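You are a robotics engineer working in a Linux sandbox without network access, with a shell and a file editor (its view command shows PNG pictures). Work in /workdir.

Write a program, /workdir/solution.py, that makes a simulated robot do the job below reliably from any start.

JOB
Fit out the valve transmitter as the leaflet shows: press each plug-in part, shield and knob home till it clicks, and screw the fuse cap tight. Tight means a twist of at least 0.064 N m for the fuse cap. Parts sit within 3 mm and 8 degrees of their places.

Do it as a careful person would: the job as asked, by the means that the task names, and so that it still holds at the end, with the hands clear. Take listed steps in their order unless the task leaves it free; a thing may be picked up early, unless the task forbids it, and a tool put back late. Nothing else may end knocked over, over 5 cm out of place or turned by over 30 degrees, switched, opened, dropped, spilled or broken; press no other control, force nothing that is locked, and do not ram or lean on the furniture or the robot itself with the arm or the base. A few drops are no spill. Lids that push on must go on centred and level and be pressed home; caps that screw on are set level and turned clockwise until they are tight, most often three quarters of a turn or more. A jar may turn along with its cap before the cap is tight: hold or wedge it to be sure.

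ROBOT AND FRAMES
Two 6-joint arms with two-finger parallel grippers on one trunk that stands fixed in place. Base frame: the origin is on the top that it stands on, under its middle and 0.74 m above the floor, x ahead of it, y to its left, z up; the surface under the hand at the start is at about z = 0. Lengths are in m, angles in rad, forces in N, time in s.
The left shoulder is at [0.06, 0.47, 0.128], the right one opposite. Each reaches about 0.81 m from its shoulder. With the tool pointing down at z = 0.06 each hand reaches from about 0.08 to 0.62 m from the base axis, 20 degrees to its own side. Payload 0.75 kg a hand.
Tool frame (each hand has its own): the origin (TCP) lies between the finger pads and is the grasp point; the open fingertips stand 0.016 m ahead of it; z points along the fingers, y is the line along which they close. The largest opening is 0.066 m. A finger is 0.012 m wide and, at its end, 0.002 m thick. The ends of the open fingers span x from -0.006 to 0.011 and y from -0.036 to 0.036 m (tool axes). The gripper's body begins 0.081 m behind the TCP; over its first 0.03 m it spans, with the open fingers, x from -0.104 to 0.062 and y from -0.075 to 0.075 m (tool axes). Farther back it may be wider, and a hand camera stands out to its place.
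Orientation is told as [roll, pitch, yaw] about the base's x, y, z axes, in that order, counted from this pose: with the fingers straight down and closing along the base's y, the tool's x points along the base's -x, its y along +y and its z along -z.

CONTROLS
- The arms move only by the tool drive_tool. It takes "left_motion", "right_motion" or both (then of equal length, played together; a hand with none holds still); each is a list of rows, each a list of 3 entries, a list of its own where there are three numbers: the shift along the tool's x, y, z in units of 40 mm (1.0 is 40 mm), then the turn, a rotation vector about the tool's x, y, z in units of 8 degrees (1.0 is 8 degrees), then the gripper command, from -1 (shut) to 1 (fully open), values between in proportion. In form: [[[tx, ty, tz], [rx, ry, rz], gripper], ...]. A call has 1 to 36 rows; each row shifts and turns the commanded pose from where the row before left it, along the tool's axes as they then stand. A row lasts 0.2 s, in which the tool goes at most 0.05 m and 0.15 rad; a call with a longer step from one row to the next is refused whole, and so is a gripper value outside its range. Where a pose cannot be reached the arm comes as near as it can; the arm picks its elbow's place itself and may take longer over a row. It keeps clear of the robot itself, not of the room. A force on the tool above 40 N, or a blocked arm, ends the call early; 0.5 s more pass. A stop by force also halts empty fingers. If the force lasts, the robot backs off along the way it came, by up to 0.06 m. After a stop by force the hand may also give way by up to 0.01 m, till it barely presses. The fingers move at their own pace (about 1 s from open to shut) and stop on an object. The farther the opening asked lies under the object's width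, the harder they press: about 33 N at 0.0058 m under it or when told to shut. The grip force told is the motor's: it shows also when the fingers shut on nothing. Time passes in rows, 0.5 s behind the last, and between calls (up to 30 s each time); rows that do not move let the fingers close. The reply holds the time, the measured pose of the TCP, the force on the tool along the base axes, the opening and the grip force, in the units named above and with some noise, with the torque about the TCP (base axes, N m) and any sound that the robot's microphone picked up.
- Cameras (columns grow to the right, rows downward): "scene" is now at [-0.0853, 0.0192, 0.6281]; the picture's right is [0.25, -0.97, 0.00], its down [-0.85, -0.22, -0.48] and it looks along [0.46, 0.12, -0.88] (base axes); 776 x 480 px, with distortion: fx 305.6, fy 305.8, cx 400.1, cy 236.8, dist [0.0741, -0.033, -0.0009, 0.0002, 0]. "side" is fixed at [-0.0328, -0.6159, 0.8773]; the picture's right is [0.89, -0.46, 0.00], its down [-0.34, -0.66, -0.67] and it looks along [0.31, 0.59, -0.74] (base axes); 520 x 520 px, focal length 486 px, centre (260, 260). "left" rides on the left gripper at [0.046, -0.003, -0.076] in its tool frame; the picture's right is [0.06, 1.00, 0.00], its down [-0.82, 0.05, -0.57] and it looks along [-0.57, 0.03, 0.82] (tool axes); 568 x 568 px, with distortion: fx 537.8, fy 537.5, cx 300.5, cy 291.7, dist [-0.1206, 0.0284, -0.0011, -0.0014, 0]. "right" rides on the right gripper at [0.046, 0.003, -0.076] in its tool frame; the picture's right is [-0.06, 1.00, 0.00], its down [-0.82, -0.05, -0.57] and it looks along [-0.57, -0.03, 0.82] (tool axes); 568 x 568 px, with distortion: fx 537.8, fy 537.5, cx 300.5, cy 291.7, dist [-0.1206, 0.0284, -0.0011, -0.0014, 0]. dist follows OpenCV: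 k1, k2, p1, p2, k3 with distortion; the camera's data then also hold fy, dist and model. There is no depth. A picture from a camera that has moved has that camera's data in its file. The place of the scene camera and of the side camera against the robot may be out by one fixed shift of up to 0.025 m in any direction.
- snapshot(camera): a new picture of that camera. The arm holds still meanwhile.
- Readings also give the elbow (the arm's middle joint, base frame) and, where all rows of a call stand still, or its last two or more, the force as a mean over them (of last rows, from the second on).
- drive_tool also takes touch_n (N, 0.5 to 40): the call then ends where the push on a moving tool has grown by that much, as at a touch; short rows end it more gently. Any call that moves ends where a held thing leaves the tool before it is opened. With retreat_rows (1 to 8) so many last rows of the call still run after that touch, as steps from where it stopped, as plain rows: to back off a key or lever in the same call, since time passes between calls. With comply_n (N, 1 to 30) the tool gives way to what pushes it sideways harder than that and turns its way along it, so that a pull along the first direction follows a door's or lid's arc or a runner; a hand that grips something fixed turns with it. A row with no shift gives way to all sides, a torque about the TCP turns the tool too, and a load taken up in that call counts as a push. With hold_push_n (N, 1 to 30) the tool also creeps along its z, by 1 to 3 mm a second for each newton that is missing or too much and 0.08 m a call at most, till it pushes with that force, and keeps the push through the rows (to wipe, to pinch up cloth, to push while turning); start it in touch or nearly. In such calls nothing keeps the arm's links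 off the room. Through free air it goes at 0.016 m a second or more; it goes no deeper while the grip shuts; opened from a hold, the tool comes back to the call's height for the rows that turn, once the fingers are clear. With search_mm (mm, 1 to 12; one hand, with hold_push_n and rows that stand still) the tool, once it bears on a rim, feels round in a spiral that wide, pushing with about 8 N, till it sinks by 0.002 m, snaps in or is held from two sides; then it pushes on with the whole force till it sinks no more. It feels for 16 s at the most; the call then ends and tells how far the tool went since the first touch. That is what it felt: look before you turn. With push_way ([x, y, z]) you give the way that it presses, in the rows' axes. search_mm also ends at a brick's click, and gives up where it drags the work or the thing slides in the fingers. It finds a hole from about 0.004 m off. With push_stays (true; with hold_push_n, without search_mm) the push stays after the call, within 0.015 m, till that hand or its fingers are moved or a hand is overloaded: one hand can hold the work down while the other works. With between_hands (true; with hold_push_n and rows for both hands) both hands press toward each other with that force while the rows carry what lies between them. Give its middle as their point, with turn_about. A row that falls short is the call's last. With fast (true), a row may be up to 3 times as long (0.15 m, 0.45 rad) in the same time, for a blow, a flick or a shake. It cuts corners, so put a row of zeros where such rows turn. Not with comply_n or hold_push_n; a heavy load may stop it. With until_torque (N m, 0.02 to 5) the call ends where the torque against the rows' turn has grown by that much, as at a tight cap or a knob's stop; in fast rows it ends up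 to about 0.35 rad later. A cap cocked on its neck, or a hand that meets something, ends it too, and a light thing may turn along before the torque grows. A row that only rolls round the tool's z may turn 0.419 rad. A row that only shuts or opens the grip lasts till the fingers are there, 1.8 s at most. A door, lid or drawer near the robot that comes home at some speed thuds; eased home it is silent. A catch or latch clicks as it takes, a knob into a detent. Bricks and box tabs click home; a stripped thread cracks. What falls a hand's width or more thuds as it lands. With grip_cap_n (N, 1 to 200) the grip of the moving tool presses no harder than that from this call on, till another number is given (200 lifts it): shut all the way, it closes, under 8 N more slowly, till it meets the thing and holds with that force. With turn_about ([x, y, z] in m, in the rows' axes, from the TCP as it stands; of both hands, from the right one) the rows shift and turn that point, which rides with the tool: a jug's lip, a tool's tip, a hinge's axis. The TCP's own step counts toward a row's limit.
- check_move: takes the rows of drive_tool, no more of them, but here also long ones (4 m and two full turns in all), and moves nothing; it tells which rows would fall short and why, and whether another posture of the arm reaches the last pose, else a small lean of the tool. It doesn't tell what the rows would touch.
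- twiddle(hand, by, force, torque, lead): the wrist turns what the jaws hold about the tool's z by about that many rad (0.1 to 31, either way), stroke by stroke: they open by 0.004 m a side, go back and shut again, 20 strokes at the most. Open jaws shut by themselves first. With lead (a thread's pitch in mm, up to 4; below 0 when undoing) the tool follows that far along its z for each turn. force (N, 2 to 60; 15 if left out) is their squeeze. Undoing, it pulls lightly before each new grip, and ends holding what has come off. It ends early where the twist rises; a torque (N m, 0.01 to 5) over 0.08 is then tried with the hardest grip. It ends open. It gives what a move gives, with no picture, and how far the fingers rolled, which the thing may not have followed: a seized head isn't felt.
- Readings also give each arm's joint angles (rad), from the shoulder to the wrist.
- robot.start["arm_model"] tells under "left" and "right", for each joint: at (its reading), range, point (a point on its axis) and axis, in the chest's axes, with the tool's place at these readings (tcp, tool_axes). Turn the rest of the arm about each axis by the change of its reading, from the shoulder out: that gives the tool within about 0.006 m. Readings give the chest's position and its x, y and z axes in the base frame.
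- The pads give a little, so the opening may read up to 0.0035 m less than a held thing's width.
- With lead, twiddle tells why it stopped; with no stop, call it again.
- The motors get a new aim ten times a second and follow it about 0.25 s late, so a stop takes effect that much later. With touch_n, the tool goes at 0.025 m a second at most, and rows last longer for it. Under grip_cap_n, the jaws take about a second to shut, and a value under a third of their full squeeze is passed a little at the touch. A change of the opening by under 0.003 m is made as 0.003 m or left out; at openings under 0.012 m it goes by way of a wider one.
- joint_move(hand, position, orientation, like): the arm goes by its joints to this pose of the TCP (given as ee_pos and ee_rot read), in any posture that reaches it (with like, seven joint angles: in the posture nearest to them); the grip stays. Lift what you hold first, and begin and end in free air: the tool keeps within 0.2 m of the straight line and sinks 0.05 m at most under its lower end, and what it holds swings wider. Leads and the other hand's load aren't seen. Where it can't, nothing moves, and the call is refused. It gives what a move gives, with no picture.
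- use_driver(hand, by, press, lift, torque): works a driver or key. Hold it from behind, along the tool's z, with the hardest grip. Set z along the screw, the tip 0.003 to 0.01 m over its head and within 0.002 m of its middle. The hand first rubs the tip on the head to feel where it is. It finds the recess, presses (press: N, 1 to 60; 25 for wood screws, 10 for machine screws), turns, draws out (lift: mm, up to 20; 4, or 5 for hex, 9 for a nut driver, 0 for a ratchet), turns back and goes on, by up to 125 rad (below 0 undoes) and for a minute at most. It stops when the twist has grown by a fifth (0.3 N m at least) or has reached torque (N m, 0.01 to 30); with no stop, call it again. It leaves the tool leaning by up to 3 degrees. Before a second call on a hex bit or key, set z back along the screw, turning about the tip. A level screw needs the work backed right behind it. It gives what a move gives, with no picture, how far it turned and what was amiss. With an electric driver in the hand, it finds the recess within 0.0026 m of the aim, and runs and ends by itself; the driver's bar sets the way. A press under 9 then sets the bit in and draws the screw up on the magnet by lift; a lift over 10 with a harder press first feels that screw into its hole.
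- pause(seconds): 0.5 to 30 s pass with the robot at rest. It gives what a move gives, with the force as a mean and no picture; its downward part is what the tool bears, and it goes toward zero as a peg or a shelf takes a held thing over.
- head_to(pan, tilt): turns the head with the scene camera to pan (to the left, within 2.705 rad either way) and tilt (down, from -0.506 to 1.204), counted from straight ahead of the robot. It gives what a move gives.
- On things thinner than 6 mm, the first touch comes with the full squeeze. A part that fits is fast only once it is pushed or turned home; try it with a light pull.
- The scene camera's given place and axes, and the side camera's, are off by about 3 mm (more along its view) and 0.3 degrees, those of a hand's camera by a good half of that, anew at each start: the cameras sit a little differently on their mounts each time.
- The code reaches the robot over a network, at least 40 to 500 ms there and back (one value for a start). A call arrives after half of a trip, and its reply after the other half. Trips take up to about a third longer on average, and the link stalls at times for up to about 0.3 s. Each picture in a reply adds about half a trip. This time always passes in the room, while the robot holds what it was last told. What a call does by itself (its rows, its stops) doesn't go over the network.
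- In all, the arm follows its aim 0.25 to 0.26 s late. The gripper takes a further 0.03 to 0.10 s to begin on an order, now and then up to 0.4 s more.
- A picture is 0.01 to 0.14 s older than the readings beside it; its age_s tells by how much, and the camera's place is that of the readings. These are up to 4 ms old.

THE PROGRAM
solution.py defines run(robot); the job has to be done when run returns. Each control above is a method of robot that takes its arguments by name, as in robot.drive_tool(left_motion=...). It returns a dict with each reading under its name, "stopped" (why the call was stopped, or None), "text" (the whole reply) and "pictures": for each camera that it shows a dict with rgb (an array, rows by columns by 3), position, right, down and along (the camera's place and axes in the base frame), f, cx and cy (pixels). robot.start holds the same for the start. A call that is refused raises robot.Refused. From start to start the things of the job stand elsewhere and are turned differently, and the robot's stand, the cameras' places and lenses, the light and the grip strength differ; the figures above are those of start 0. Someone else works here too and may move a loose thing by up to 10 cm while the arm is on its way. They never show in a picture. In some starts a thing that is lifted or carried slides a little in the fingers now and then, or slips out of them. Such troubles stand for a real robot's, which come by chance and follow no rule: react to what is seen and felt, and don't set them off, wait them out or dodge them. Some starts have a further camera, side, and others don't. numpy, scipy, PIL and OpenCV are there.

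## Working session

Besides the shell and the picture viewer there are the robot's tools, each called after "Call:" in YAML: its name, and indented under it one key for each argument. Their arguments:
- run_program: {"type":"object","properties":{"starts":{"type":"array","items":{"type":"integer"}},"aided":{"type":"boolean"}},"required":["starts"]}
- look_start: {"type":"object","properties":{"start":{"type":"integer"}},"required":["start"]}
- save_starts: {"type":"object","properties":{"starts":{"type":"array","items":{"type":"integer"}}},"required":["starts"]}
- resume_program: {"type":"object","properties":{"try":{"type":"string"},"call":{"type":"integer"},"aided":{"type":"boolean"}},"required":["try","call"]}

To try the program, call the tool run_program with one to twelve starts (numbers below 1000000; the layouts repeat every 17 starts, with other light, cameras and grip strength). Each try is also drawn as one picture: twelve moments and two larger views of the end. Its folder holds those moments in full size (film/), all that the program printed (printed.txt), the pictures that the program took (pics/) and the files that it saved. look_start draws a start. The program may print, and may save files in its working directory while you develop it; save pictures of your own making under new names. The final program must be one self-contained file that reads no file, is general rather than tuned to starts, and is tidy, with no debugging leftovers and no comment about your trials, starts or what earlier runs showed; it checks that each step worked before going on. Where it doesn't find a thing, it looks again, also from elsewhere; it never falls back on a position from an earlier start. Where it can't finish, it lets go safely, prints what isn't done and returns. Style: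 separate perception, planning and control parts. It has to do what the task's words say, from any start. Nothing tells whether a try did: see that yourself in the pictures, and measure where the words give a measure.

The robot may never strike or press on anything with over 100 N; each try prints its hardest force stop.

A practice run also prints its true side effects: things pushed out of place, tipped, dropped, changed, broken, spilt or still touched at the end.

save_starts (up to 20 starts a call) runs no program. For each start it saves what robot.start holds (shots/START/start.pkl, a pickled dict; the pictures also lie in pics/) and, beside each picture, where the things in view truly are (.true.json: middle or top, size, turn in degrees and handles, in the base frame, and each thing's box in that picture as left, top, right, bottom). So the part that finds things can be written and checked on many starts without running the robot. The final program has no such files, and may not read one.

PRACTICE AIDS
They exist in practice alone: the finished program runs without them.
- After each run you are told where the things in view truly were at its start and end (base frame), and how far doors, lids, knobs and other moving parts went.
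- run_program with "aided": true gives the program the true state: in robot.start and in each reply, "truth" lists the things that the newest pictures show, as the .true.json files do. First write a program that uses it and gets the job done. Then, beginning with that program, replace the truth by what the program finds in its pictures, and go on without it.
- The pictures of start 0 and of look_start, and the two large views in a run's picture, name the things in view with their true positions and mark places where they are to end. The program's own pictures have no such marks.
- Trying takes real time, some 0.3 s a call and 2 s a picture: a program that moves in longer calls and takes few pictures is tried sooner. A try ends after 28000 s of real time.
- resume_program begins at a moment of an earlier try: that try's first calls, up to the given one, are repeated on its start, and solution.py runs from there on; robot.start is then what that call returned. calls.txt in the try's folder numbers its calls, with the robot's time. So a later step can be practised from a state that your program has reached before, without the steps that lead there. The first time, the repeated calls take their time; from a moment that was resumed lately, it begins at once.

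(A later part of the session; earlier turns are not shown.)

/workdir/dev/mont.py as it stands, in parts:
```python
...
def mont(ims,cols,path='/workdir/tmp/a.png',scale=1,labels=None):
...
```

```bash
cd /workdir; grep -vE "settle|^travel|   track" runs/023_start7/out.txt | cut -c1-190 | head -230
```

```text
calibration {'left': np.int64(9), 'right': np.int64(8)} [345.1  -8.7  51.    0.    0.   -1.1] [-18.9   3.1  -0.2  54.4   7.1 -61.   -0.3   1.2   3.9  -3.8  -0.6  -1.   -0.9  -0.8   0.3   1.9
   way round output valve [58.  23.6] [0.5801826241248973, 0.23643567402101137]
   way round output valve [51.4 20.4] [0.5144549371435291, 0.20443390439118356]
   way round coil [83.9 55.5] [0.550688179031496, 0.542796339104276]
   way round shield [102.   84.6] [0.743074621694717, 0.7457063863796185]
   way round shield [128.6 130.1] [0.7034271918860638, 0.7032439341433043]
   way round shield [124.2  73.6] [0.6307685354249242, 0.6360043522711858]
   way round relay [60.2 42.4] [0.6015313756681648, 0.4244148879550051]
   way round small valve [70.  28.3] [0.4291136803484841, 0.2756516395759221]
   way round small valve [74.4 32.9] [0.4298078228380155, 0.30860917946415256]
   way round small valve [49.9 29.6] [0.41026007468671555, 0.2708868306546292]
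   way round red crystal [76.8 63.2] [0.613906324559509, 0.6123873960366436]
   way round yellow crystal [65.9 58.3] [0.5695772100564455, 0.571552806703299]
   way round blue crystal [68.  82.9] [0.6679996365819107, 0.6683788763547316]
search None 52 {} [('output valve', 'lying', 0.58), ('output valve', 'lying', 0.51), ('coil', 'lying', 0.55), ('shield', 'lying', 0.74), ('shield', 'lying', 0.7), ('shield', 'lying', 0.63), 
STEP 0 coil #114
MOVE #114 t=288.3 coil lying [131.5 263.7  14.1] left tau -60 [-7.  0. 54.] -> fitted [ 400.9 -122.7   57. ] cost 10.859 47.0 47.0 cpu 49
   before grasp 0.45 0.368 [-0.1 -0.1  0.7  4.4  1.3 -0. ]
   shut 28.3 31.0 [ 0.1 -0.3 -0.6 -1.2 -2.1 -0.6]
   in hand 0.529 [  7.   -0.1 -14.   -1.2 -64.1  -0. ] 28.3
   ADAPT [-11.9   0.1  -9.1   0.6  62.2   1.7]
   in hand 0.515 [-6.9  0.3 14.3  2.6 73.4  0. ] 28.3
   ADAPT [ 10.6  -0.1  10.5   1.3 -73.4  -2.1]
   in hand 0.542 [-0.1  0.  -0.1  1.6  4.2 -0. ] 28.3
   chassis [0. 0.] 0.0 0
   hover [-0.1 -0.4 13.7  4.6 -5.2 -1.8]
   sink 0 [ 0.4  0.7 10.2  5.9 -6.7  2.3] [-1.9  1.4 -1.3]
   sink 0 [ -0.   -0.1   3.5   4.5 -10.1   1.4] [-1.9 -0.4 -0.5]
   sink 0 [-0.2 -0.1  3.2  2.7 -6.   5.2] [-0.8 -0.4 -0.8]
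   sink 3 [-0.  -0.2  2.8  2.6 -7.   4.1] [0.7 0.6 5.1]
   sink 6 [  0.2  -0.3   1.9  -0.7 -10.    5.7] [-1.6  0.9  9.5]
   sink 9 [-0.  -0.3  1.9 -0.5 -8.   5.8] [-2.6  2.  10.4]
   sink 12 [ 0.1 -0.2  1.8  1.7 -8.1  5.2] [ 4.  -7.3 12.2]
   sink 15 [-0.  -0.2  1.5  4.3 -8.2  3.4] [ 7.7 -8.1 15.3]
   HEARD snap
   sink 18 [-0.2 -0.1  0.9  4.7 -8.3  4.1] [ 6.3 -9.9 19.4]
STEP 1 output valve #142
MOVE #142 t=365.6 output valve lying [176.6  -1.6  17.6] right tau 60 [10.   0.  64.2] -> fitted [401.  -56.7  59. ] cost 11.56 52.0 52.0 cpu 54
   before grasp 0.567 0.444 [ 0.1 -0.8 -0.3 -5.5  0.4  0. ]
   shut 34.4 36.0 [-0.4 -0.6 -0.5 -4.   1.2  2.1]
   in hand 0.518 [ 0.6 -0.2  0.  -2.4 -1.2  0. ] 34.4
   in hand 0.562 [ 0.3 -0.1  0.  -0.6 -2.7  0. ] 34.4
   chassis [-0.3  0. ] 0.778 343
   hover [-0.2  0.7 12.1 -0.2 -3.1 -3.6]
   sink 0 [ 1.   1.   8.  -0.   2.2 -4. ] [-0.8 -1.1 -0.7]
   sink 0 [-0.2  0.5  1.9  1.6  0.4 -1.8] [ 2.   3.  -0.7]
   sink 0 [-0.2  0.3  1.4  1.6  6.6 -4. ] [0.3 1.  3.7]
   sink 3 [-0.3  0.3  1.3  1.6  8.6 -4.1] [2.7 1.1 7.9]
   sink 6 [-0.2  0.3  1.2  0.6  7.6 -5.3] [2.2 0.7 9.4]
   sink 9 [-0.2  0.3  1.1 -1.   8.5 -8.8] [ 3.4  1.  13.2]
   sink 12 [ 0.1  0.1  1.  -1.9  7.5 -7. ] [ 2.3  2.1 13.8]
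   sink 15 [ 0.1  0.1  1.   0.1  7.5 -8.5] [ 4.4  3.2 16.7]
   sink 18 [ 0.2 -0.   0.6  0.1  7.6 -8.5] [ 5.6  5.  20.3]
   HEARD snap
   sink 21 [  0.1   0.1  -0.4   0.1   6.5 -12.6] [ 8.4 10.2 23.4]
STEP 2 output valve #173
MOVE #173 t=430.7 output valve lying [482.8 121.9  17.4] left tau 120 [ 7.   0.  35.6] -> lying [436.8 495.1  18. ] cost 22.171 52.0 52.0 cpu 59
   before grasp 0.612 0.444 [ 0.1 -0.3 -0.4 -5.4 -0.5  0. ]
   shut 33.8 36.0 [-0.1  0.4  0.1 -0.3  1.6  2.7]
   STOPPED stopped in row 7 (left hand): the held thing left the tool; the commanded pose is now the measured one
TROUBLE the output valve has slipped out of the fingers
   way round output valve [53.8 20.5] [0.5380221930643232, 0.2048489782981773]
search [0.5 0.1 0.1] 4 {} [('shield', 'lying', 0.74), ('shield', 'lying', 0.7), ('shield', 'lying', 0.63), ('relay', 'lying', 0.6), ('fuse cap', 'standing', 0.6), ('small valve', 'lying', 0.
MOVE #196 t=481.1 output valve lying [481.2 114.3  16.4] left tau -115 [-9.   0.  35.6] -> lying [299.3 472.6  18. ] cost 22.664 52.0 52.0 cpu 64
   before grasp 0.607 0.451 [-0.9 -0.2  0.6  2.9 -4.7  0. ]
   shut 34.4 36.0 [-0.2 -0.1  1.7 -1.1  1.5  0.9]
   in hand 0.554 [-1.3  0.1 -1.1  1.1  3.7  0. ] 34.4
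   in hand 0.582 [ 4.1 -0.3  0.2 -6.1 10.6 -0. ] 34.2
   ADAPT [ -2.9   0.   -4.2   2.8 -16.    4.2]
   in hand 0.602 [-0.3 -0.1 -0.3 -0.4  3.5 -0. ] 34.2
MOVE #216 t=519.1 output valve lying [275.5 431.1  18. ] left tau 40 [ 6.   0.  64.2] -> fitted [401.1   9.3  59. ] cost 10.675 52.0 52.0 cpu 67
   before grasp 0.498 0.297 [ 0.2 -0.4 -1.3 -3.6 -1.2  0. ]
   shut 34.4 36.0 [-0.2 -0.1  0.8 -3.5 -1.   1.1]
   in hand 0.469 [ 0.2 -0.   0.1 -2.2 -2.9 -0. ] 34.4
   in hand 0.585 [ 0.5  0.   0.5  0.4 -4.7  0. ] 34.4
   chassis [ 0. -0.] 0.719 184
   hover [-0.5  0.4 14.2 -3.3  0.7 -1.3]
   sink 0 [ 0.1  0.2  8.4 -0.1  0.8 -0.7] [ 0.2 -1.3 -0.6]
   sink 0 [-0.7 -0.7  6.1 -7.8  6.5 -0.3] [-3.2  1.9 -0.6]
   sink 0 [-0.2 -0.1  2.  -1.4  1.2 -1.4] [ 1.1 -1.8  0.1]
   sink 0 [-1.  -0.3  1.7 -4.6  6.4 -3.5] [ 1.5 -1.   4.5]
   sink 3 [-1.  -0.3  1.5 -1.   8.4  0.1] [-2.2  1.4  6.4]
   sink 6 [-0.9 -0.4  1.6  1.1  8.4  3.1] [-0.7  0.7 12.1]
   sink 9 [-0.9 -0.3  1.6 -0.3  8.4  1.4] [-1.8  0.8  9.8]
   sink 12 [-0.8 -0.4  1.5 -2.6  6.5  1.5] [ 2.8 -0.9 14.3]
   sink 15 [-0.5 -0.2  1.4 -2.6  6.5  1.4] [ 3.4 -4.2 16.5]
   sink 18 [-0.6  0.   1.3 -6.   8.7 -0.5] [ 3.2 -3.6 20.4]
   sink 21 [ 0.4  0.   1.1 -5.3  6.6 -1.1] [ 0.8 -1.2 21.5]
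   HEARD snap
   sink 24 [-0.1 -0.2  0.1 -6.1  6.7 -0.6] [ 7.5 -7.9 27.8]
STEP 3 cooler #248
MOVE #248 t=577.9 cooler standing [190.1 179.4   9.6] left tau -40 [-3.  0. 23.] -> fitted [401.  -56.7 144.5] cost 11.692 41.8 41.8 cpu 73
   before grasp 0.542 0.455 [ 0.6  0.4 -0.  -0.8 -1.6  0. ]
   shut 24.5 25.8 [  0.5  -0.7   1.1 -10.2  -5.2  -3.6]
   in hand 0.515 [ 0.5  0.1 -0.2 -1.1 -8.6  0. ] 24.5
   in hand 0.398 [ 0.1 -0.1 -0.3 -1.2 -1.1 -0. ] 24.5
   chassis [0. 0.] 0.0 0
   hover [ 0.6 -0.5 14.3 -4.3  0.2 -3.3]
   sink 0 [ 0.7  0.2  9.4 -2.3 -4.8 -4.7] [ 0.4 -0.5 -0.9]
   sink 0 [ 1.   0.4  5.2 -0.7 -2.  -3.8] [-2.1  1.3 -2.1]
STEP 4 cooler #270
MOVE #270 t=624.8 cooler standing [590.2 360.2   9.4] left tau -25 [ 2.  0. 23.] -> fitted [401.1   9.3 144.5] cost 11.382 41.8 41.8 cpu 76
   before grasp 0.657 0.561 [ 0.2  0.1  0.4  0.7 -1.3  0. ]
   shut 24.5 25.8 [ 1.1 -0.3  1.7 -0.4 -1.6 -1.3]
   in hand 0.49 [   2.5   -0.1    1.9    0.5 -491.2    0.3] 24.5
   ADAPT [ -7.    0.1   6.7   1.4 489.9   1.1]
   in hand 0.494 [ 0.1 -0.  -0.1  0.4 -5.1 -0. ] 24.5
   in hand 0.468 [-0.   0.2  0.4  1.7 -7.8  0. ] 24.3
   in hand 0.475 [ 0.  -0.   0.5  1.2 -5.1 -0. ] 24.3
   in hand 0.474 [ 0.3 -0.1 -0.2  1.7 26.1  0. ] 24.5
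TROUBLE something is under the cooler
search [0.4 0.4 0.1] 5 {} [('shield', 'lying', 0.74), ('shield', 'lying', 0.7), ('shield', 'lying', 0.63), ('relay', 'lying', 0.6), ('fuse cap', 'standing', 0.6), ('small valve', 'lying', 0.
MOVE #319 t=722.3 cooler standing [364.2 371.9   8.7] left tau 35 [ 5.   0.  20.5] -> fitted [401.1   9.3 144.5] cost 11.269 41.8 41.8 cpu 83
   before grasp 0.33 0.269 [-0.1 -0.   0.1  0.2  0.4  0. ]
   shut 24.5 25.8 [ 0.  -0.8 -0.3  1.6  5.5 -1.7]
   in hand 0.241 [   8.    -0.   -13.7    0.4 -412.6    0.2] 24.5
   in hand 0.377 [  6.1  -0.1  -8.4  -0.6 -65.1  -0. ] 24.5
   ADAPT [ 8.7  0.1 -3.9 -1.4 65.   1.1]
   in hand 0.293 [-0.1  0.4 -0.6  1.3  3.1 -0. ] 24.5
   chassis [-0.1 -0. ] 0.737 179
   hover [ 0.2 -0.5 11.2  2.9 -2.2 -2.8]
   sink 0 [ 0.1 -0.1  5.1  4.5 -2.  -1.1] [-0.1  0.2 -0.3]
STEP 5 small valve #340
MOVE #340 t=762.8 small valve lying [ 341.5 -428.     9.2] right tau 55 [11.   0.  30.9] -> fitted [339.1   9.4  56.5] cost 12.429 37.0 37.0 cpu 85
   before grasp 0.536 0.441 [ 0.4 -0.5 -1.7 -8.6 -1.9  0. ]
   shut 19.4 21.0 [-0.1  0.5 -0.1  4.4  0.2 -2.8]
   in hand 0.359 [  1.4   0.    0.8   0.9 -11.    0. ] 19.4
   in hand 0.461 [ -6.6  -0.1  -5.9   0.2 272.2  -0.3] 19.4
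   ADAPT [   9.8    0.1   -0.9    0.9 -256.8    0.8]
   in hand 0.515 [ 0.4  0.2 -0.7  1.4 -0.2 -0. ] 19.4
   chassis [-0.2  0.3] 0.716 183
   hover [ 0.3 -0.3 13.9 -1.9  2.7 -0.6]
   sink 0 [-0.9  0.2  8.1 -1.5  0.9 -6. ] [ 0.4 -0.7 -2.2]
   sink 0 [-1.1  0.2  2.9 -0.8  2.1  4.2] [ 3.2  3.3 -1.9]
   sink 0 [-1.5  1.1  2.4 -0.6  5.2 -1. ] [1.6 0.6 3. ]
   sink 3 [-1.   1.3 -0.1  1.1  3.3 -5.5] [0.6 1.1 4.3]
   sink 3 [-1.2  0.8 -0.7  0.5  7.4 -5.1] [0.7 2.7 5.9]
   sink 6 [-1.2  0.6 -0.8  0.4  7.4 -3.1] [1.4 2.8 8.3]
   sink 9 [-1.2  0.4 -1.   3.9  5.4  5.8] [ 2.2  3.6 10.3]
   sink 12 [-1.4  0.3 -1.3 -2.9  5.3  5.8] [ 5.2  7.7 11. ]
   sink 15 [-1.5  0.2 -1.4 -4.2  7.4  2. ] [ 6.4  9.3 14.6]
   sink 18 [-1.6  0.1 -1.5 -4.3  7.3  4. ] [ 3.8  7.4 16.9]
   sink 21 [-1.7  0.1 -1.6 -4.8  9.4 -1.5] [ 5.9 11.6 21.7]
   sink 24 [-1.8  0.1 -1.7 -4.8  9.4 -1.5] [ 6.9 15.5 24. ]
   sink 27 [-1.7  0.  -1.8 -4.1 10.5 -0.2] [ 9.7 17.3 27.4]
   sink 30 [-2.  -0.1 -1.8 -4.1 10.5  1.8] [ 9.1 17.4 32.5]
   in hand 0.506 [ 0.2  0.2 -0.2  2.4 -4.  -0. ] 19.4
   chassis [-0.   0.4] 0.735 177
   hover [ 0.6 -0.6 12.1 -1.  -3.3  3.7]
   sink 0 [-1.2 -0.5  6.2 -2.1  1.  -2.5] [ 1.1  2.6 -0.6]
   sink 0 [-1.1 -0.7  2.2 -1.9  1.2  0.2] [-0.2 -1.5 -1. ]
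   sink 0 [-1.3  0.1  0.9  1.2  1.3 -4.5] [-0.3  0.8  1.6]
   sink 0 [-1.3 -0.3  0.3 -1.7  1.3 -4.9] [0.2 2.7 4.1]
   sink 3 [-0.7  0.4 -1.2 -0.1  1.4 -6.4] [1.3 4.3 5.9]
   sink 3 [-1.   0.3 -1.4 -1.6  3.4 -5.1] [1.9 2.2 5.2]
   sink 6 [-1.5  0.4 -1.9 -3.1  6.5 -1.9] [3.4 6.6 7.6]
   sink 9 [-1.7  0.3 -2.2 -5.5  6.4  2.2] [6.5 9.4 8.6]
   sink 12 [-1.7  0.2 -2.3 -6.8  8.5 -3.7] [ 7.6 12.7  9.3]
   sink 15 [-2.   0.1 -3.3 -4.  10.6  6.7] [ 7.9 10.7 13.1]
   sink 18 [-2.1  0.  -3.5 -6.7 11.7 -0.8] [ 8.2 15.5 17.4]
   sink 21 [-2.   0.1 -3.7 -5.2 13.7 -0.3] [ 9.6 13.8 17.2]
   sink 24 [-0.4  0.4 -8.2  0.   1.7  2.2] [ 3.8  6.8 24.4]
   sink 24 [-0.2  0.6 -8.3 -2.7  1.7 -6.2] [ 4.1  6.5 25.2]
   sink 27 [-0.2  0.5 -8.5  1.7  4.8  0.7] [ 3.8  9.5 31.7]
   sink 30 [ 0.5  0.1 -9.1  2.4  3.8  5.1] [ 2.5  3.8 33.9]
   in hand 0.461 [  6.2  -0.5 -10.7  -4.6   2.9   0. ] 19.4
   ADAPT [12.5 -0.  -4.4 -0.5  1.3 -0.5]
   in hand 0.612 [  3.2   0.3 -10.2   2.   -2.8  -0. ] 19.4
   ADAPT [ 8.9 -0.2 -5.8  1.6  2.8  1.3]
   in hand 0.561 [  2.7   0.5  -0.2   4.  -15.9   0. ] 19.4
   chassis [-0.3  0.6] 0.744 109
   hover [ 0.7 -0.4 12.1  0.8 -3.7  1.7]
   sink 0 [-0.6  0.3  6.   1.1  2.6  0.1] [ 1.4  3.7 -0.5]
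   sink 0 [-1.3 -0.5  2.6 -0.   3.7 -4.9] [-0.1 -1.7 -2.2]
   sink 0 [-0.4 -1.6  1.1 -2.3  2.7  2.1] [-0.1  0.6  1.9]
   sink 0 [-0.4 -1.8 -0.1 -3.1  0.7  2.8] [-0.7  0.9  2.6]
   sink 0 [-0.3 -1.5 -1.1 -1.6  0.7  3.4] [-1.1 -0.1  2.3]
   sink 0 [-0.3 -1.6 -2.5 -3.   2.8  4.6] [0.4 1.7 3. ]
   sink 0 [ 0.  -1.3 -3.3 -2.9  2.8  4.6] [-0.1  2.4  3. ]
   sink 3 [ 1.1  0.1 -8.1 -1.1 -4.1 -6. ] [0.8 0.9 1.8]
   sink 3 [  2.    0.8 -13.2   2.1  -7.9  -9. ] [0.2 1.2 3.1]
   sink 3 [  0.4   0.7 -14.6   5.8  -0.7  -0.5] [-0.4 -0.7  9.1]
   sink 3 [  0.2   0.6 -14.7   4.2   0.3   1.8] [-0.4  0.9  8.4]
   sink 6 [ -0.8   0.1 -15.    2.8   6.4   4. ] [ 0.9  3.5 10.9]
   sink 9 [ -0.8   0.1 -15.    2.8   6.4   2.9] [ 0.   0.1 11.3]
   sink 12 [ -1.    0.  -15.1   1.5   8.5   0.2] [ 2.7  6.  15.3]
   sink 15 [ -0.6   0.1 -15.1   2.7   6.4   8. ] [ 3.4  5.6 15.9]
   sink 18 [ -0.7   0.  -15.2   2.1   9.5   3.5] [ 2.4  7.7 22.2]
   sink 21 [ -0.5  -0.  -15.2   2.1   8.5   3.5] [ 3.6  7.7 24.4]
   sink 24 [ -0.5  -0.1 -15.3   2.2   9.5   2.4] [ 2.2  6.7 27.7]
   sink 27 [ -0.1   0.2 -15.3   3.7   9.5   3.1] [ 3.6  7.9 36. ]
   sink 30 [ -0.1   0.1 -15.3   2.2  11.6   2.3] [ 3.6  6.2 35. ]
   in hand 0.591 [  2.3  -0.4   0.   -3.3 -15.5  -0. ] 19.4
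   ADAPT [ 2.6 -0.1  1.7  0.6 31.4  0.3]
   in hand 0.63 [  3.2  -0.4   0.2  -2.8 -23.6   0. ] 19.4
   chassis [-0.1  0.6] 0.746 100
   hover [-0.4  0.2 14.4 -1.1 -0.1 -2.3]
   sink 0 [-0.5  0.4  9.3  1.3  0.1 -5.8] [ 0.6 -0.7 -1.3]
   sink 0 [ 0.  -0.6  1.7 -0.6 -1.6 -2.1] [0.4 2.3 0.1]
   sink 0 [ 1.  -0.3 -0.5 -0.4 -1.5 -1.3] [1.4 2.4 2.7]
   sink 0 [ 0.2  0.6 -1.7  1.1  2.7 -1.9] [1.  0.5 3.3]
   sink 0 [ 0.   0.5 -2.6  1.1  2.7 -2. ] [0.  2.1 2.5]
   sink 3 [ 0.5  0.7 -6.4  1.3 -1.2 -4.1] [1.1 1.3 2.3]
   sink 3 [  2.3   1.9 -10.8   5.2  -6.   -7.8] [0.6 1.5 3.9]
   sink 3 [  1.8   2.2 -15.4   5.4  -3.7  -7.2] [0.  0.4 4.8]
   sink 3 [ -0.5   1.2 -15.7   3.3   7.6  -4.5] [0.1 1.1 6. ]
   sink 6 [ -0.7   1.  -15.7   0.5   8.6  -4.8] [ 0.8  1.7 10.6]
   sink 9 [ -0.4   1.1 -15.7   0.3   6.4   1.4] [ 0.3  2.7 11.9]
   sink 12 [ -0.5   1.  -15.8   0.4   8.5  -1.7] [ 1.6  4.4 13.4]
   sink 15 [ -0.2   1.  -15.8   0.4   6.5  -0.6] [ 1.6  4.1 16.2]
   sink 18 [  0.    0.9 -15.9   0.3   6.5   1.4] [ 3.   7.5 21.5]
   sink 21 [  0.    0.9 -15.9  -1.    7.5  -1.3] [ 2.4  2.2 21.7]
   sink 24 [  0.    0.9 -16.   -1.    8.6  -2.4] [ 1.6  5.8 27.9]
   sink 27 [  0.3   0.8 -16.3   0.3   6.5   3.4] [ 2.8  6.5 30.1]
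   sink 30 [  0.4   0.7 -16.4  -1.1   6.5   2.8] [ 3.7  6.5 33.7]
   in hand 0.661 [ 1.9  0.6 -9.6  4.7 72.5 -0.2] 19.4
   ADAPT [ 12.4  -0.1  -0.5   1.5 -48.8   1.3]
   in hand 0.675 [-0.6  0.3 -0.3 -0.5  4.1  0. ] 19.4
   chassis [-0.2  0.4] 0.708 107
   hover [-0.7 -0.4 13.4  1.1  1.9 -1. ]
   sink 0 [-0.   0.7  7.3  1.3 -0.  -3.3] [ 2.8  4.8 -1.1]
   sink 0 [ 0.1  0.6  2.5 -1.5  2.1 -7.1] [-0.6 -0.8 -1.1]
   sink 0 [-0.1  0.8  0.6  0.1  2.1 -5.5] [-0.7 -2.2  1.1]
   sink 0 [ 0.5  1.3 -1.5  2.5 -1.9 -7.5] [1.1 0.1 2.9]
   sink 0 [-0.2  1.2 -2.5  2.5  2.2 -7.7] [1.1 1.9 3.7]
   sink 0 [-0.1  1.2 -3.8  2.5  2.2 -5.7] [1.1 1.9 3. ]
   sink 0 [-0.   1.2 -4.9  2.6  2.3 -5.8] [0.7 0.5 3.3]
   sink 0 [ 0.1  1.  -5.6  2.6  2.3 -5.8] [1.1 2.3 3.3]
   sink 3 [  1.3   1.3 -10.8   2.8  -4.7  -7.9] [ 0.4 -0.1  1.8]
   sink 3 [  1.7   1.5 -15.8   5.3  -8.6  -8. ] [2.1 1.2 2.7]
```

View /workdir/runs/023_start7/film.png

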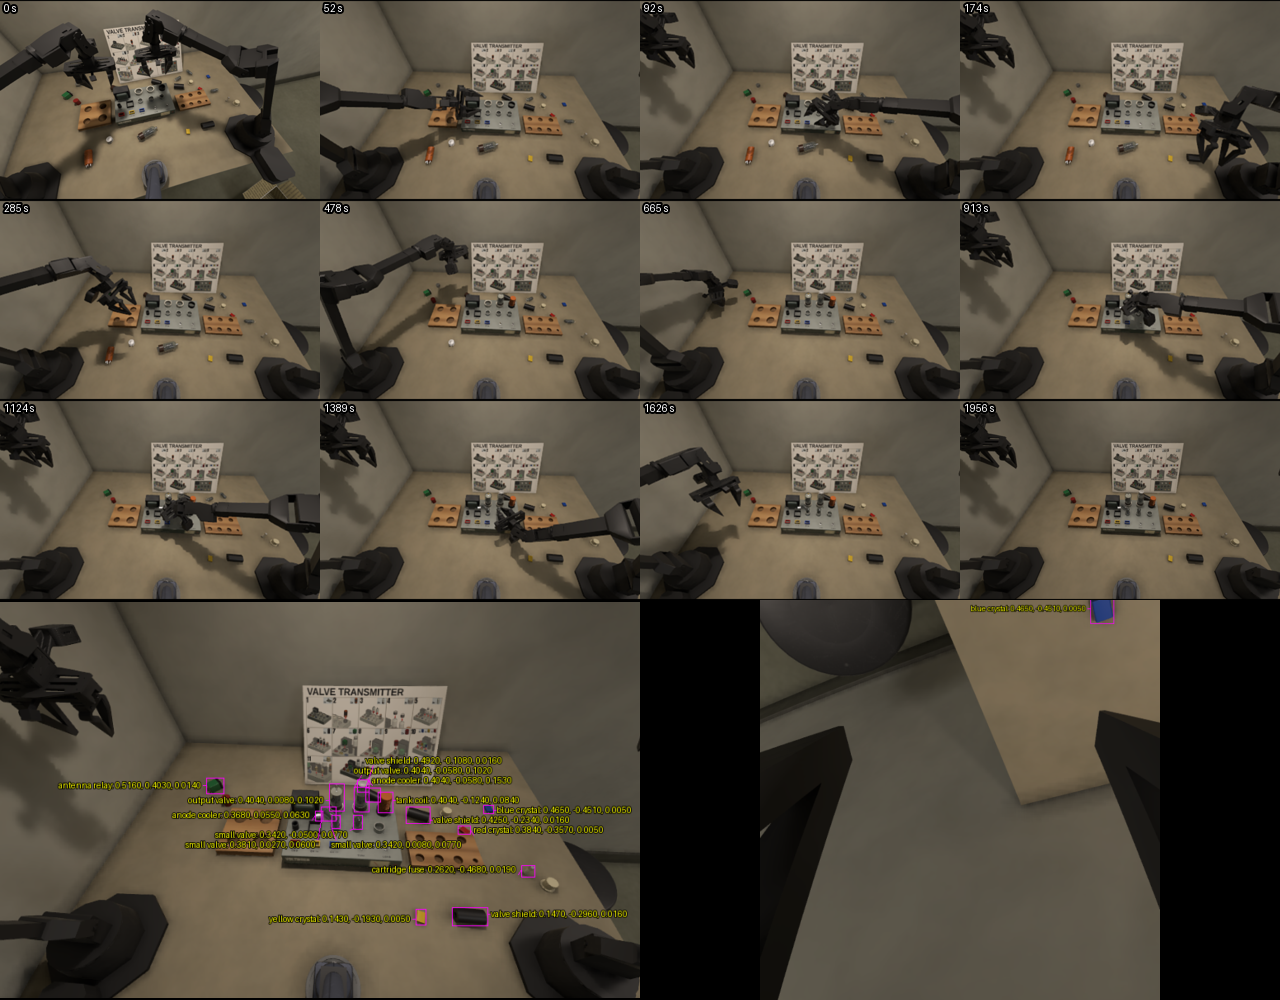

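```bash
cd /workdir && cat dev/mont.py dev/v.py; ls runs/023_start7/ | tr '\n' ' ' | head -c 3000
```

```text
import cv2,numpy as np
def mont(ims,cols,path='/workdir/tmp/a.png',scale=1,labels=None):
    out=[]
    for i,im in enumerate(ims):
        im=np.ascontiguousarray(im[...,::-1])
        if scale!=1: im=cv2.resize(im,None,fx=scale,fy=scale,interpolation=cv2.INTER_AREA if scale<1 else cv2.INTER_CUBIC)
        cv2.putText(im,str(labels[i] if labels is not None else i),(4,16),0,0.55,(0,255,255),1,cv2.LINE_AA);out.append(im)
    H=max(o.shape[0] for o in out);W=max(o.shape[1] for o in out)
    out=[cv2.copyMakeBorder(o,0,H-o.shape[0],0,W-o.shape[1],0) for o in out]
    while len(out)%cols: out.append(np.zeros_like(out[0]))
    cv2.imwrite(path,np.vstack([np.hstack(out[i:i+cols]) for i in range(0,len(out),cols)]))
def scatter(sets,xl,yl,size=500,step=0.05):
    im=np.full((size,size,3),255,'u1');f=lambda x,y:(int((x-xl[0])/(xl[1]-xl[0])*size),int(size-(y-yl[0])/(yl[1]-yl[0])*size))
    for v in np.arange(np.ceil(xl[0]/step),xl[1]/step)*step:cv2.line(im,f(v,yl[0]),f(v,yl[1]),(200,200,200) if abs(v)>1e-9 else (0,0,0));cv2.putText(im,'%g'%round(v,4),f(v,yl[0]),0,0.3,(0,0,0))
    for v in np.arange(np.ceil(yl[0]/step),yl[1]/step)*step:cv2.line(im,f(xl[0],v),f(xl[1],v),(200,200,200) if abs(v)>1e-9 else (0,0,0));cv2.putText(im,'%g'%round(v,4),f(xl[0],v),0,0.3,(0,0,0))
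    for X,Y,c,r in sets:
        for x,y in zip(X,Y):cv2.circle(im,f(x,y),r,c,-1)
    return im
import sys,glob,cv2
from mont import *
d=sorted(glob.glob('/workdir/runs/%s*'%sys.argv[1]))[0];F=[f for p in sys.argv[4:] for f in sorted(glob.glob(d+'/'+p+'.png'))]
mont([cv2.imread(f)[...,::-1] for f in F],int(sys.argv[2]),scale=float(sys.argv[3]),labels=[f.split('/')[-1][:-4] for f in F])
calls.txt film film.png o0116_pre.jpg o0124_held.jpg o0126_held.jpg o0128_held.jpg o0142_after.jpg o0145_pre.jpg o0155_held.jpg o0158_held.jpg o0173_after.jpg o0177_pre.jpg o0198_pre.jpg o0206_held.jpg o0208_held.jpg o0210_held.jpg o0216_after.jpg o0220_pre.jpg o0229_held.jpg o0231_held.jpg o0248_after.jpg o0252_pre.jpg o0261_held.jpg o0263_held.jpg o0270_after.jpg o0273_pre.jpg o0282_held.jpg o0284_held.jpg o0290_held.jpg o0296_held.jpg o0302_held.jpg o0321_pre.jpg o0329_held.jpg o0331_held.jpg o0333_held.jpg o0340_after.jpg o0344_pre.jpg o0352_held.jpg o0355_held.jpg o0357_held.jpg o0378_held.jpg o0400_held.jpg o0402_held.jpg o0404_held.jpg o0430_held.jpg o0432_held.jpg o0455_held.jpg o0457_held.jpg o0490_held.jpg o0527_held.jpg o0529_held.jpg o0558_held.jpg o0560_held.jpg o0596_held.jpg o0632_held.jpg o0682_pre.jpg o0692_held.jpg o0695_held.jpg o0710_after.jpg o0713_pre.jpg o0724_held.jpg o0726_held.jpg o0747_after.jpg out.txt pics pics.pkl printed.txt solution.py state0.pkl state1.pkl state2.pkl state3.pkl state4.pkl state5.pkl state6.pkl state7.pkl 
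```

```bash
cd /workdir/dev && cat > v.py <<'EOF'
import sys,glob,cv2
from mont import *
# v.py RUN COLS SCALE pattern|number ...
r=sys.argv[1];d=sorted(glob.glob('/workdir/runs/%s*'%r.replace('/','_start')))[0]
F=[f for p in sys.argv[4:] for f in sorted(glob.glob(d+'/o%04d_*.jpg'%int(p)) if p.isdigit() else glob.glob(d+'/'+p+'.png')+glob.glob(d+'/'+p+'.jpg'))]
mont([cv2.imread(f)[...,::-1] for f in F],int(sys.argv[2]),scale=float(sys.argv[3]),labels=[f.split('/')[-1][:-4] for f in F])
EOF
python v.py 023/7 4 0.7 124 126 282 284 329 331 333 340 352 355 357 378
```

```text
(no output)
```

View /workdir/tmp/a.png

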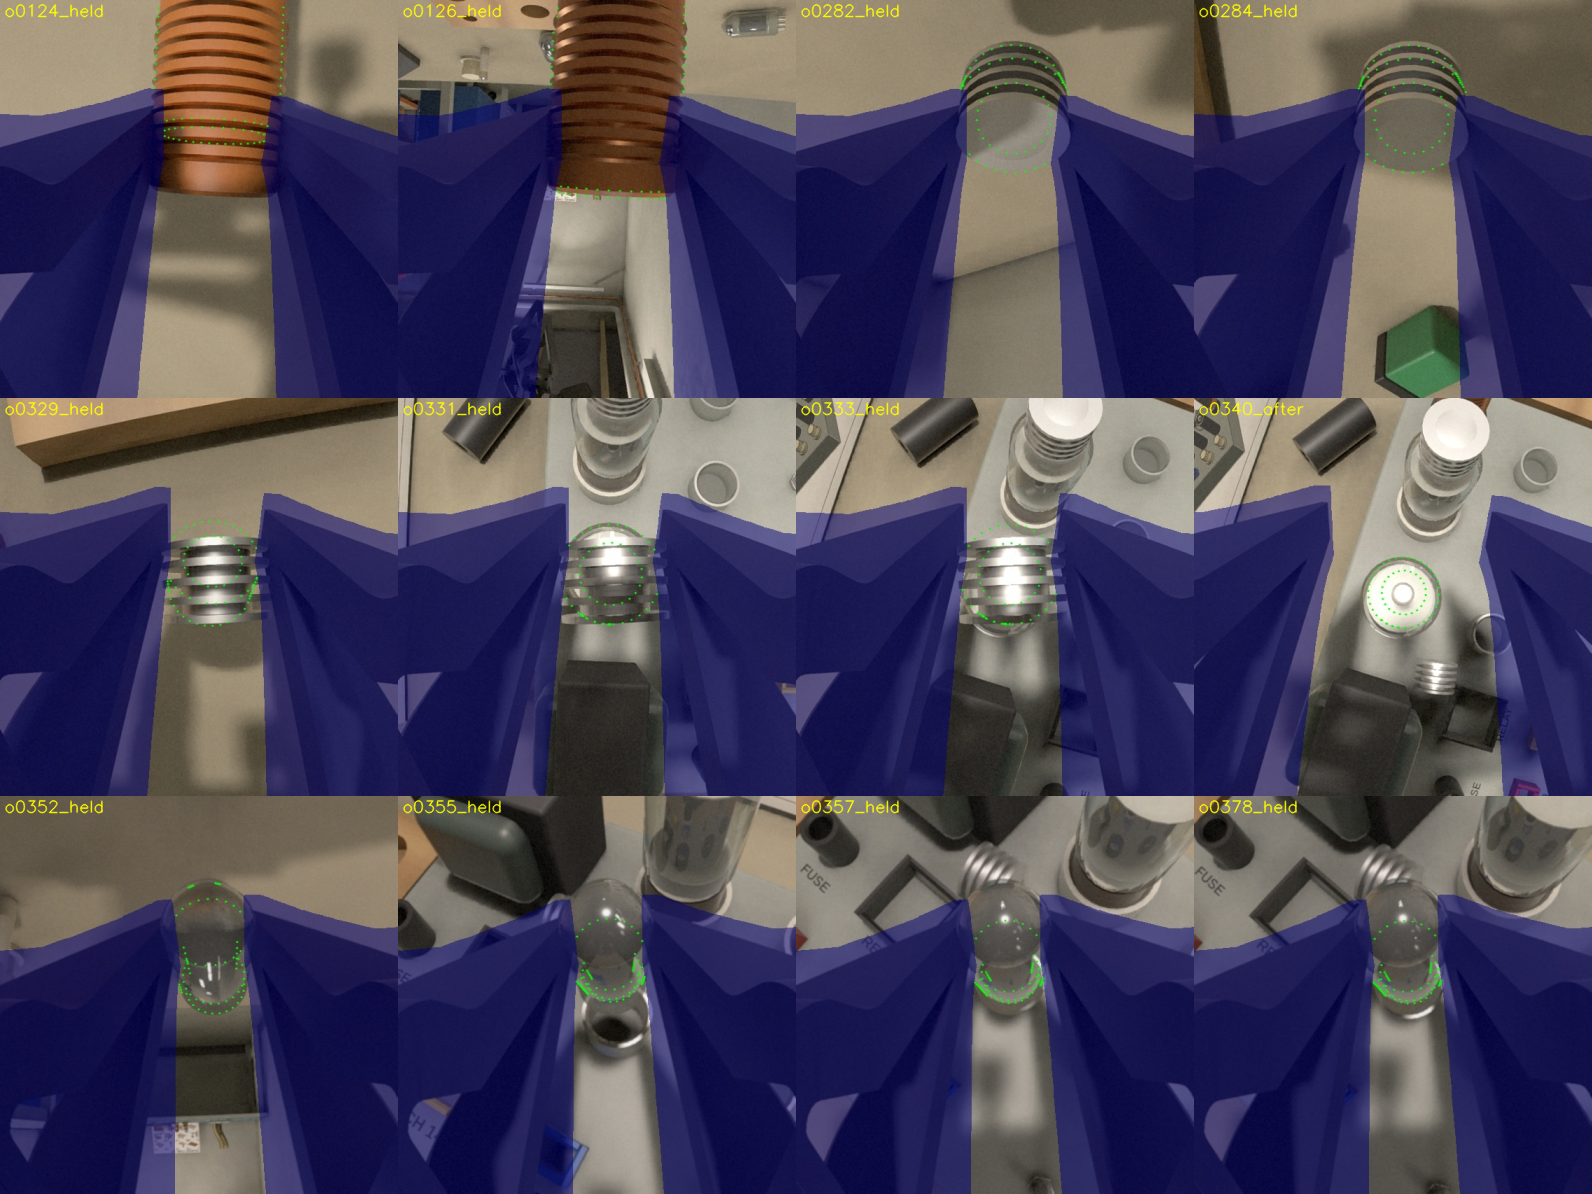

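```bash
cd /workdir && grep -vE "settle|^travel|   track|sink|way round" runs/023_start1/out.txt | cut -c1-170 | head -110; grep -vE "settle|^travel|   track|sink|way round" runs/023_start7/out.txt | cut -c1-170 | tail -32
```

```text
calibration {'left': np.int64(9), 'right': np.int64(9)} [342.4  -8.5  51.    0.    0.    0.5] [-11.4  -2.2  -7.2  45.2  37.4 -45.7   0.2  -1.8   1.   -4.3   1.9   0.7  -0
search None 52 {} [('output valve', 'lying', 0.57), ('output valve', 'lying', 0.47), ('coil', 'lying', 0.63), ('shield', 'lying', 0.73), ('shield', 'lying', 0.73), ('rela
STEP 0 coil #117
MOVE #117 t=316.0 coil lying [200.8 316.6  15.1] left tau -60 [-7.  0. 54.] -> fitted [ 398.4 -122.4   57. ] cost 10.842 47.0 47.0 cpu 54
   before grasp 0.534 0.427 [ 0.5 -0.1 -0.3 -0.5  1.2 -0. ]
   shut 28.5 31.0 [-0.2 -0.4  0.3  2.  -0.2 -1.1]
   in hand 0.548 [   8.3    0.4  -13.7    4.7 -144.5    0.3] 28.5
   ADAPT [-13.8  -0.   -6.4   0.8 144.8  -4.8]
   in hand 0.577 [-0.8  0.2 -3.5  1.7 -0.6  0. ] 28.5
   ADAPT [-3.2 -0.1 -1.5  1.1  0.6 -1.4]
   in hand 0.57 [-0.5 -0.1  0.1  0.7  2.  -0. ] 28.5
   chassis [0. 0.] 0.0 0
   hover [-0.1 -0.1 11.7  0.3  2.4 -1. ]
   in hand 0.571 [-0.2 -0.4 -0.5 -4.2  4.3 -0. ] 28.5
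   chassis [0. 0.] 0.0 0
   hover [-0.   0.2 11.3 -1.3  4.6  6.2]
   in hand 0.536 [ 0.1  0.2  0.4  0.7 -0.8  0. ] 28.5
   chassis [0. 0.] 0.0 0
   hover [-1.1  0.5 14.   1.3  8.1  2.3]
   HEARD snap
STEP 1 output valve #199
MOVE #199 t=475.2 output valve lying [481.1 282.6  15.7] left tau -60 [-7.   0.  64.2] -> fitted [398.4 -56.4  59. ] cost 11.451 52.0 52.0 cpu 61
   before grasp 0.652 0.497 [-0.8 -0.3 -0.9 -1.8  4.3 -0. ]
   shut 34.7 36.0 [-0.8  1.1  1.8 -2.5 -0.1 -1.2]
   in hand 0.611 [ -0.9  -0.4  -0.2 -10.3   7.2   0. ] 34.7
   in hand 0.638 [-0.1 -0.1  0.  -0.7  4.6 -0. ] 34.7
   chassis [0. 0.] 0.0 0
   hover [-0.2  0.  17.1 -3.8 -5.7 -0.4]
   HEARD snap
STEP 2 output valve #230
MOVE #230 t=536.4 output valve lying [490.1 129.   16.5] left tau -100 [-13.    0.   35.6] -> lying [412.1 519.2  18. ] cost 22.668 52.0 52.0 cpu 65
   before grasp 0.625 0.48 [  0.5  -3.2   0.7 -37.9  -2.4  -0.1]
   shut 34.7 36.0 [ 0.6 -0.6  1.  -2.3 -2.8 -0.3]
   in hand 0.617 [-1.6 -0.1 -0.6 -4.8 11.1 -0. ] 34.7
   in hand 0.645 [-0.3  0.1 -0.3  1.5  4.4  0. ] 34.7
MOVE #251 t=576.5 output valve lying [410.6 471.4  18. ] left tau 40 [ 6.   0.  64.2] -> fitted [398.3   9.6  59. ] cost 10.529 52.0 52.0 cpu 69
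   before grasp 0.507 0.275 [  0.8  -1.6   0.9   2.7 -14.    0. ]
   shut 34.7 36.0 [-1.2 -0.3 -0.4 -1.1  2.5  0.9]
   in hand 0.489 [  0.9  -0.3  -0.3  -7.9 -20.9  -0. ] 34.7
   in hand 0.501 [  1.1   0.2   0.1   2.6 -15.    0. ] 34.7
   chassis [0.5 0.4] 0.691 199
   hover [-0.1  0.4 15.5 -5.1 -0.9  1.9]
   HEARD snap
STEP 3 cooler #282
MOVE #282 t=635.2 cooler standing [291.8 443.1   9.5] left tau 35 [ 5.   0.  20.5] -> fitted [398.4 -56.4 144.5] cost 11.493 41.8 41.8 cpu 77
   before grasp 0.647 0.515 [-0.5  0.2  0.3  0.1  0.1  0. ]
   shut 24.4 25.8 [-0.4 -0.2 -0.1  0.7 -4.   0.6]
   in hand 0.689 [  1.2   0.1   1.1   0.2 -64.3   0. ] 24.4
   in hand 0.498 [ 0.2 -0.1  0.1 -0.1 -0.6  0. ] 24.4
   chassis [0.2 0.3] 0.77 118
   hover [-0.8  0.  11.6 -1.4 -1.6  0.3]
   HEARD pop
   HEARD snap
STEP 4 cooler #303
MOVE #303 t=680.8 cooler standing [149.5  92.5   9.4] left tau -25 [ 2.  0. 23.] -> fitted [398.3   9.6 144.5] cost 11.661 41.8 41.8 cpu 80
   before grasp 0.55 0.469 [ 0.9 -0.3 -0.   1.5 -1.1 -0. ]
   shut 24.6 25.8 [ 1.1 -0.9 -0.4 -0.3 -6.5  4.5]
   in hand 0.639 [ 0.6  0.1  0.2  0.1 -6.7  0. ] 24.6
   in hand 0.509 [ 0.1  0.1 -0.2  0.2 -2.9  0. ] 24.6
   chassis [0.4 0.1] 0.787 117
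   hover [ 0.2  0.  12.7  3.4 -3.2 -0.8]
STEP 5 small valve #328
MOVE #328 t=729.9 small valve lying [ 467.9 -472.3    9.7] right tau 40 [10.   0.  30.9] -> fitted [336.3   9.5  56.5] cost 11.716 37.0 37.0 cpu 83
   before grasp 0.417 0.359 [ 1.2  0.3 -0.3 13.3 -4.8  0. ]
   shut 19.3 21.0 [ 0.5  0.   0.2 -1.7 -5.8  3.2]
   in hand 0.525 [ -8.5   0.2  14.8  -3.3 410.2   0.2] 19.3
   ADAPT [  -6.4   -0.2    6.3    2.  -411.6   -5.6]
TROUBLE there is nowhere to put the small valve
search [ 0.5 -0.5  0.1] 5 {} [('shield', 'lying', 0.73), ('shield', 'lying', 0.73), ('relay', 'lying', 0.7), ('fuse cap', 'standing', 0.65), ('small valve', 'lying', 0.5)
MOVE #356 t=797.9 small valve lying [ 468.4 -472.1    9.9] right tau 40 [10.   0.  30.9] -> fitted [336.3   9.5  56.5] cost 11.719 37.0 37.0 cpu 91
   before grasp 0.438 0.375 [ 0.9  0.1 -0.1 10.  -3.5  0. ]
   shut 19.3 21.0 [-0.2  0.4 -1.2  0.5 -1.6 -1.2]
   in hand 0.529 [-11.1   0.2   7.2  -1.7 394.5   0.3] 19.3
   ADAPT [  -0.5   -0.3    1.7   -0.6 -395.7   -1.6]
TROUBLE there is nowhere to put the small valve
search [ 0.5 -0.5  0.1] 5 {} [('shield', 'lying', 0.73), ('shield', 'lying', 0.73), ('relay', 'lying', 0.7), ('fuse cap', 'standing', 0.65), ('small valve', 'lying', 0.5)
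MOVE #382 t=860.9 small valve lying [ 469.8 -472.6   10.2] right tau 40 [10.   0.  30.9] -> fitted [336.3   9.5  56.5] cost 11.688 37.0 37.0 cpu 97
   before grasp 0.424 0.363 [ 0.7  0.6 -0.6 10.4 -4.2 -0. ]
   shut 19.3 21.0 [-0.3 -0.  -0.2 -0.5 -2.   4.7]
   in hand 0.542 [-11.3   0.2   7.8  -0.6 400.1  -0. ] 19.3
   ADAPT [  -1.1   -0.2    0.6    1.1 -400.6   -1.7]
   in hand 0.476 [-0.2 -0.1 -0.2  1.3  8.9 -0. ] 19.3
   chassis [-0. -0.] 0.867 143
   in hand 0.561 [-0.6  0.5  0.8  0.1 -5.2  0. ] 19.3
   chassis [0.  0.2] 0.854 156
   in hand 0.542 [ 0.1  0.2  0.3  1.4 -5.8 -0. ] 19.3
   chassis [0.  0.1] 0.856 153
   in hand 0.557 [-4.3 -0.4 -5.7 -2.  70.8 -0.1] 19.3
   ADAPT [ -0.9  -0.1  -6.3   0.9 -68.6   0.2]
   in hand 0.575 [-2.3  0.5 -7.4  2.9  8.9  0. ] 19.3
   ADAPT [-0.2 -0.4 -7.8  2.8 -8.9  0.7]
   in hand 0.552 [-2.3  0.9  0.3  4.   4.5  0. ] 19.3
   chassis [-0.1  0.1] 0.859 155
   hover [ 0.2  0.  11.2  0.3 -1.6  1. ]
   STOPPED stopped in row 3 (right hand): the force on the tool passed its limit at 41 N (the readings are from after the stop); the commanded pose is now the measured on
   in hand 0.563 [-0.7  0.6  0.1  3.   1.6  0. ] 19.3
   ADAPT [-2.8 -1.3 -0.3  6.9 -6.1  1.6]
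   in hand 0.601 [-4.7  0.1 -2.4  0.2 53.5 -0.8] 19.3
   ADAPT [ -1.4  -0.1  -4.    0.3 -53.5  -0.1]
   in hand 0.555 [-2.5  0.2 -0.5 -0.1  1.9  0. ] 19.3
   chassis [-0.3  0.4] 0.813 174
   hover [ 0.6 -0.1 13.3 -2.2 -2.9  1.6]
   in hand 0.668 [ -3.5   0.3 -12.3   5.6 -10.9  -0. ] 19.3
   ADAPT [ -4.5  -0.3 -13.4   5.5   9.    0.8]
   in hand 0.593 [-2.6  0.4 -4.3  4.2 68.4 -1.3] 19.3
   ADAPT [  2.8  -0.1  -5.7   4.3 -68.4   0.6]
   in hand 0.565 [-2.3  1.  -0.5  7.6 10.3  0. ] 19.3
   chassis [0.  0.2] 0.751 219
   hover [ 0.1 -0.3 14.6 -3.4 -1.5 -3.8]
   in hand 0.605 [-6.4  0.7 -8.8  5.7 76.2 -2.2] 19.3
   chassis [-0.3  0.6] 0.72 110
   hover [-0.7  0.8 12.9 -2.9  7.1 -2.5]
   in hand 0.645 [ 1.2  0.2  0.1  0.1 -2.7 -0. ] 19.4
   chassis [-0.2  0.4] 0.717 102
   hover [-0.7 -0.1 12.9 -4.3  5.3 -5.9]
   in hand 0.624 [ 0.1 -0.9 -0.1 -6.8  1.1 -0. ] 19.4
   chassis [-0.2  0.7] 0.68 106
   hover [ 0.2  0.2 14.  -2.5  4.7 -4.4]
TROUBLE the small valve does not go in
search [0.4 0.  0.2] 4 {'small valve': 1} [('shield', 'lying', 0.74), ('shield', 'lying', 0.7), ('shield', 'lying', 0.63), ('relay', 'lying', 0.6), ('fuse cap', 'standing
MOVE #678 t=1280.4 small valve lying [ 523.9 -341.9   10.1] right tau 65 [11.   0.  30.9] -> fitted [339.1   9.4  56.5] cost 13.609 37.0 37.0 cpu 98
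   before grasp 0.459 0.406 [ 0.   0.1 -0.7  2.6 -0.7 -0. ]
   shut 19.4 21.0 [ 0.1 -2.4 -1.2  5.1 -5.  -4.4]
   in hand 0.386 [  1.    0.   -0.5   3.6 -10.1   0. ] 19.4
   in hand 0.41 [ 0.5  0.1 -0.5  2.  -0.5 -0. ] 19.4
   chassis [-0.4 -0. ] 0.575 91
   hover [-0.7  0.  11.9  4.1  4.9 -1.4]
   HEARD snap
STEP 6 small valve #710
MOVE #710 t=1340.3 small valve lying [ 492.8 -252.6    9.9] right tau 70 [12.   0.  30.9] -> fitted [339.  -48.6  56.5] cost 13.144 37.0 37.0 cpu 100
   before grasp 0.512 0.451 [ 0.3 -0.2 -0.8  5.8 -2.5  0. ]
   shut 19.6 21.0 [-0.3 -1.3 -0.   5.8 -2.  -5. ]
   in hand 0.462 [ 0.6 -0.2 -0.4 -2.2 -7.8  0. ] 19.6
   in hand 0.443 [ 0.3  0.1  0.4  3.6 -2.   0. ] 19.6
   chassis [-0.2  0.2] 0.708 114
   hover [-0.6  0.5 15.5 -4.3  8.4 -4.9]
   HEARD snap
STEP 7 small valve #747
search None 36 {'small valve': 1} [('shield', 'lying', 0.73), ('shield', 'lying', 0.69), ('shield', 'lying', 0.67), ('relay', 'lying', 0.52), ('fuse cap', 'standing', 0.6
search None 36 {'small valve': 1} [('shield', 'lying', 0.74), ('shield', 'lying', 0.7), ('shield', 'lying', 0.68), ('relay', 'lying', 0.56), ('fuse cap', 'standing', 0.6)
search None 36 {'small valve': 1} [('shield', 'lying', 0.73), ('shield', 'lying', 0.7), ('shield', 'lying', 0.67), ('relay', 'lying', 0.55), ('fuse cap', 'standing', 0.65
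END #977 1955.5 cpu 197
```

```bash
cd /workdir/dev && python v.py 023/7 4 0.7 177 198 206 208 210 216 220 229 692 695 724 726
```

```text
(no output)
```

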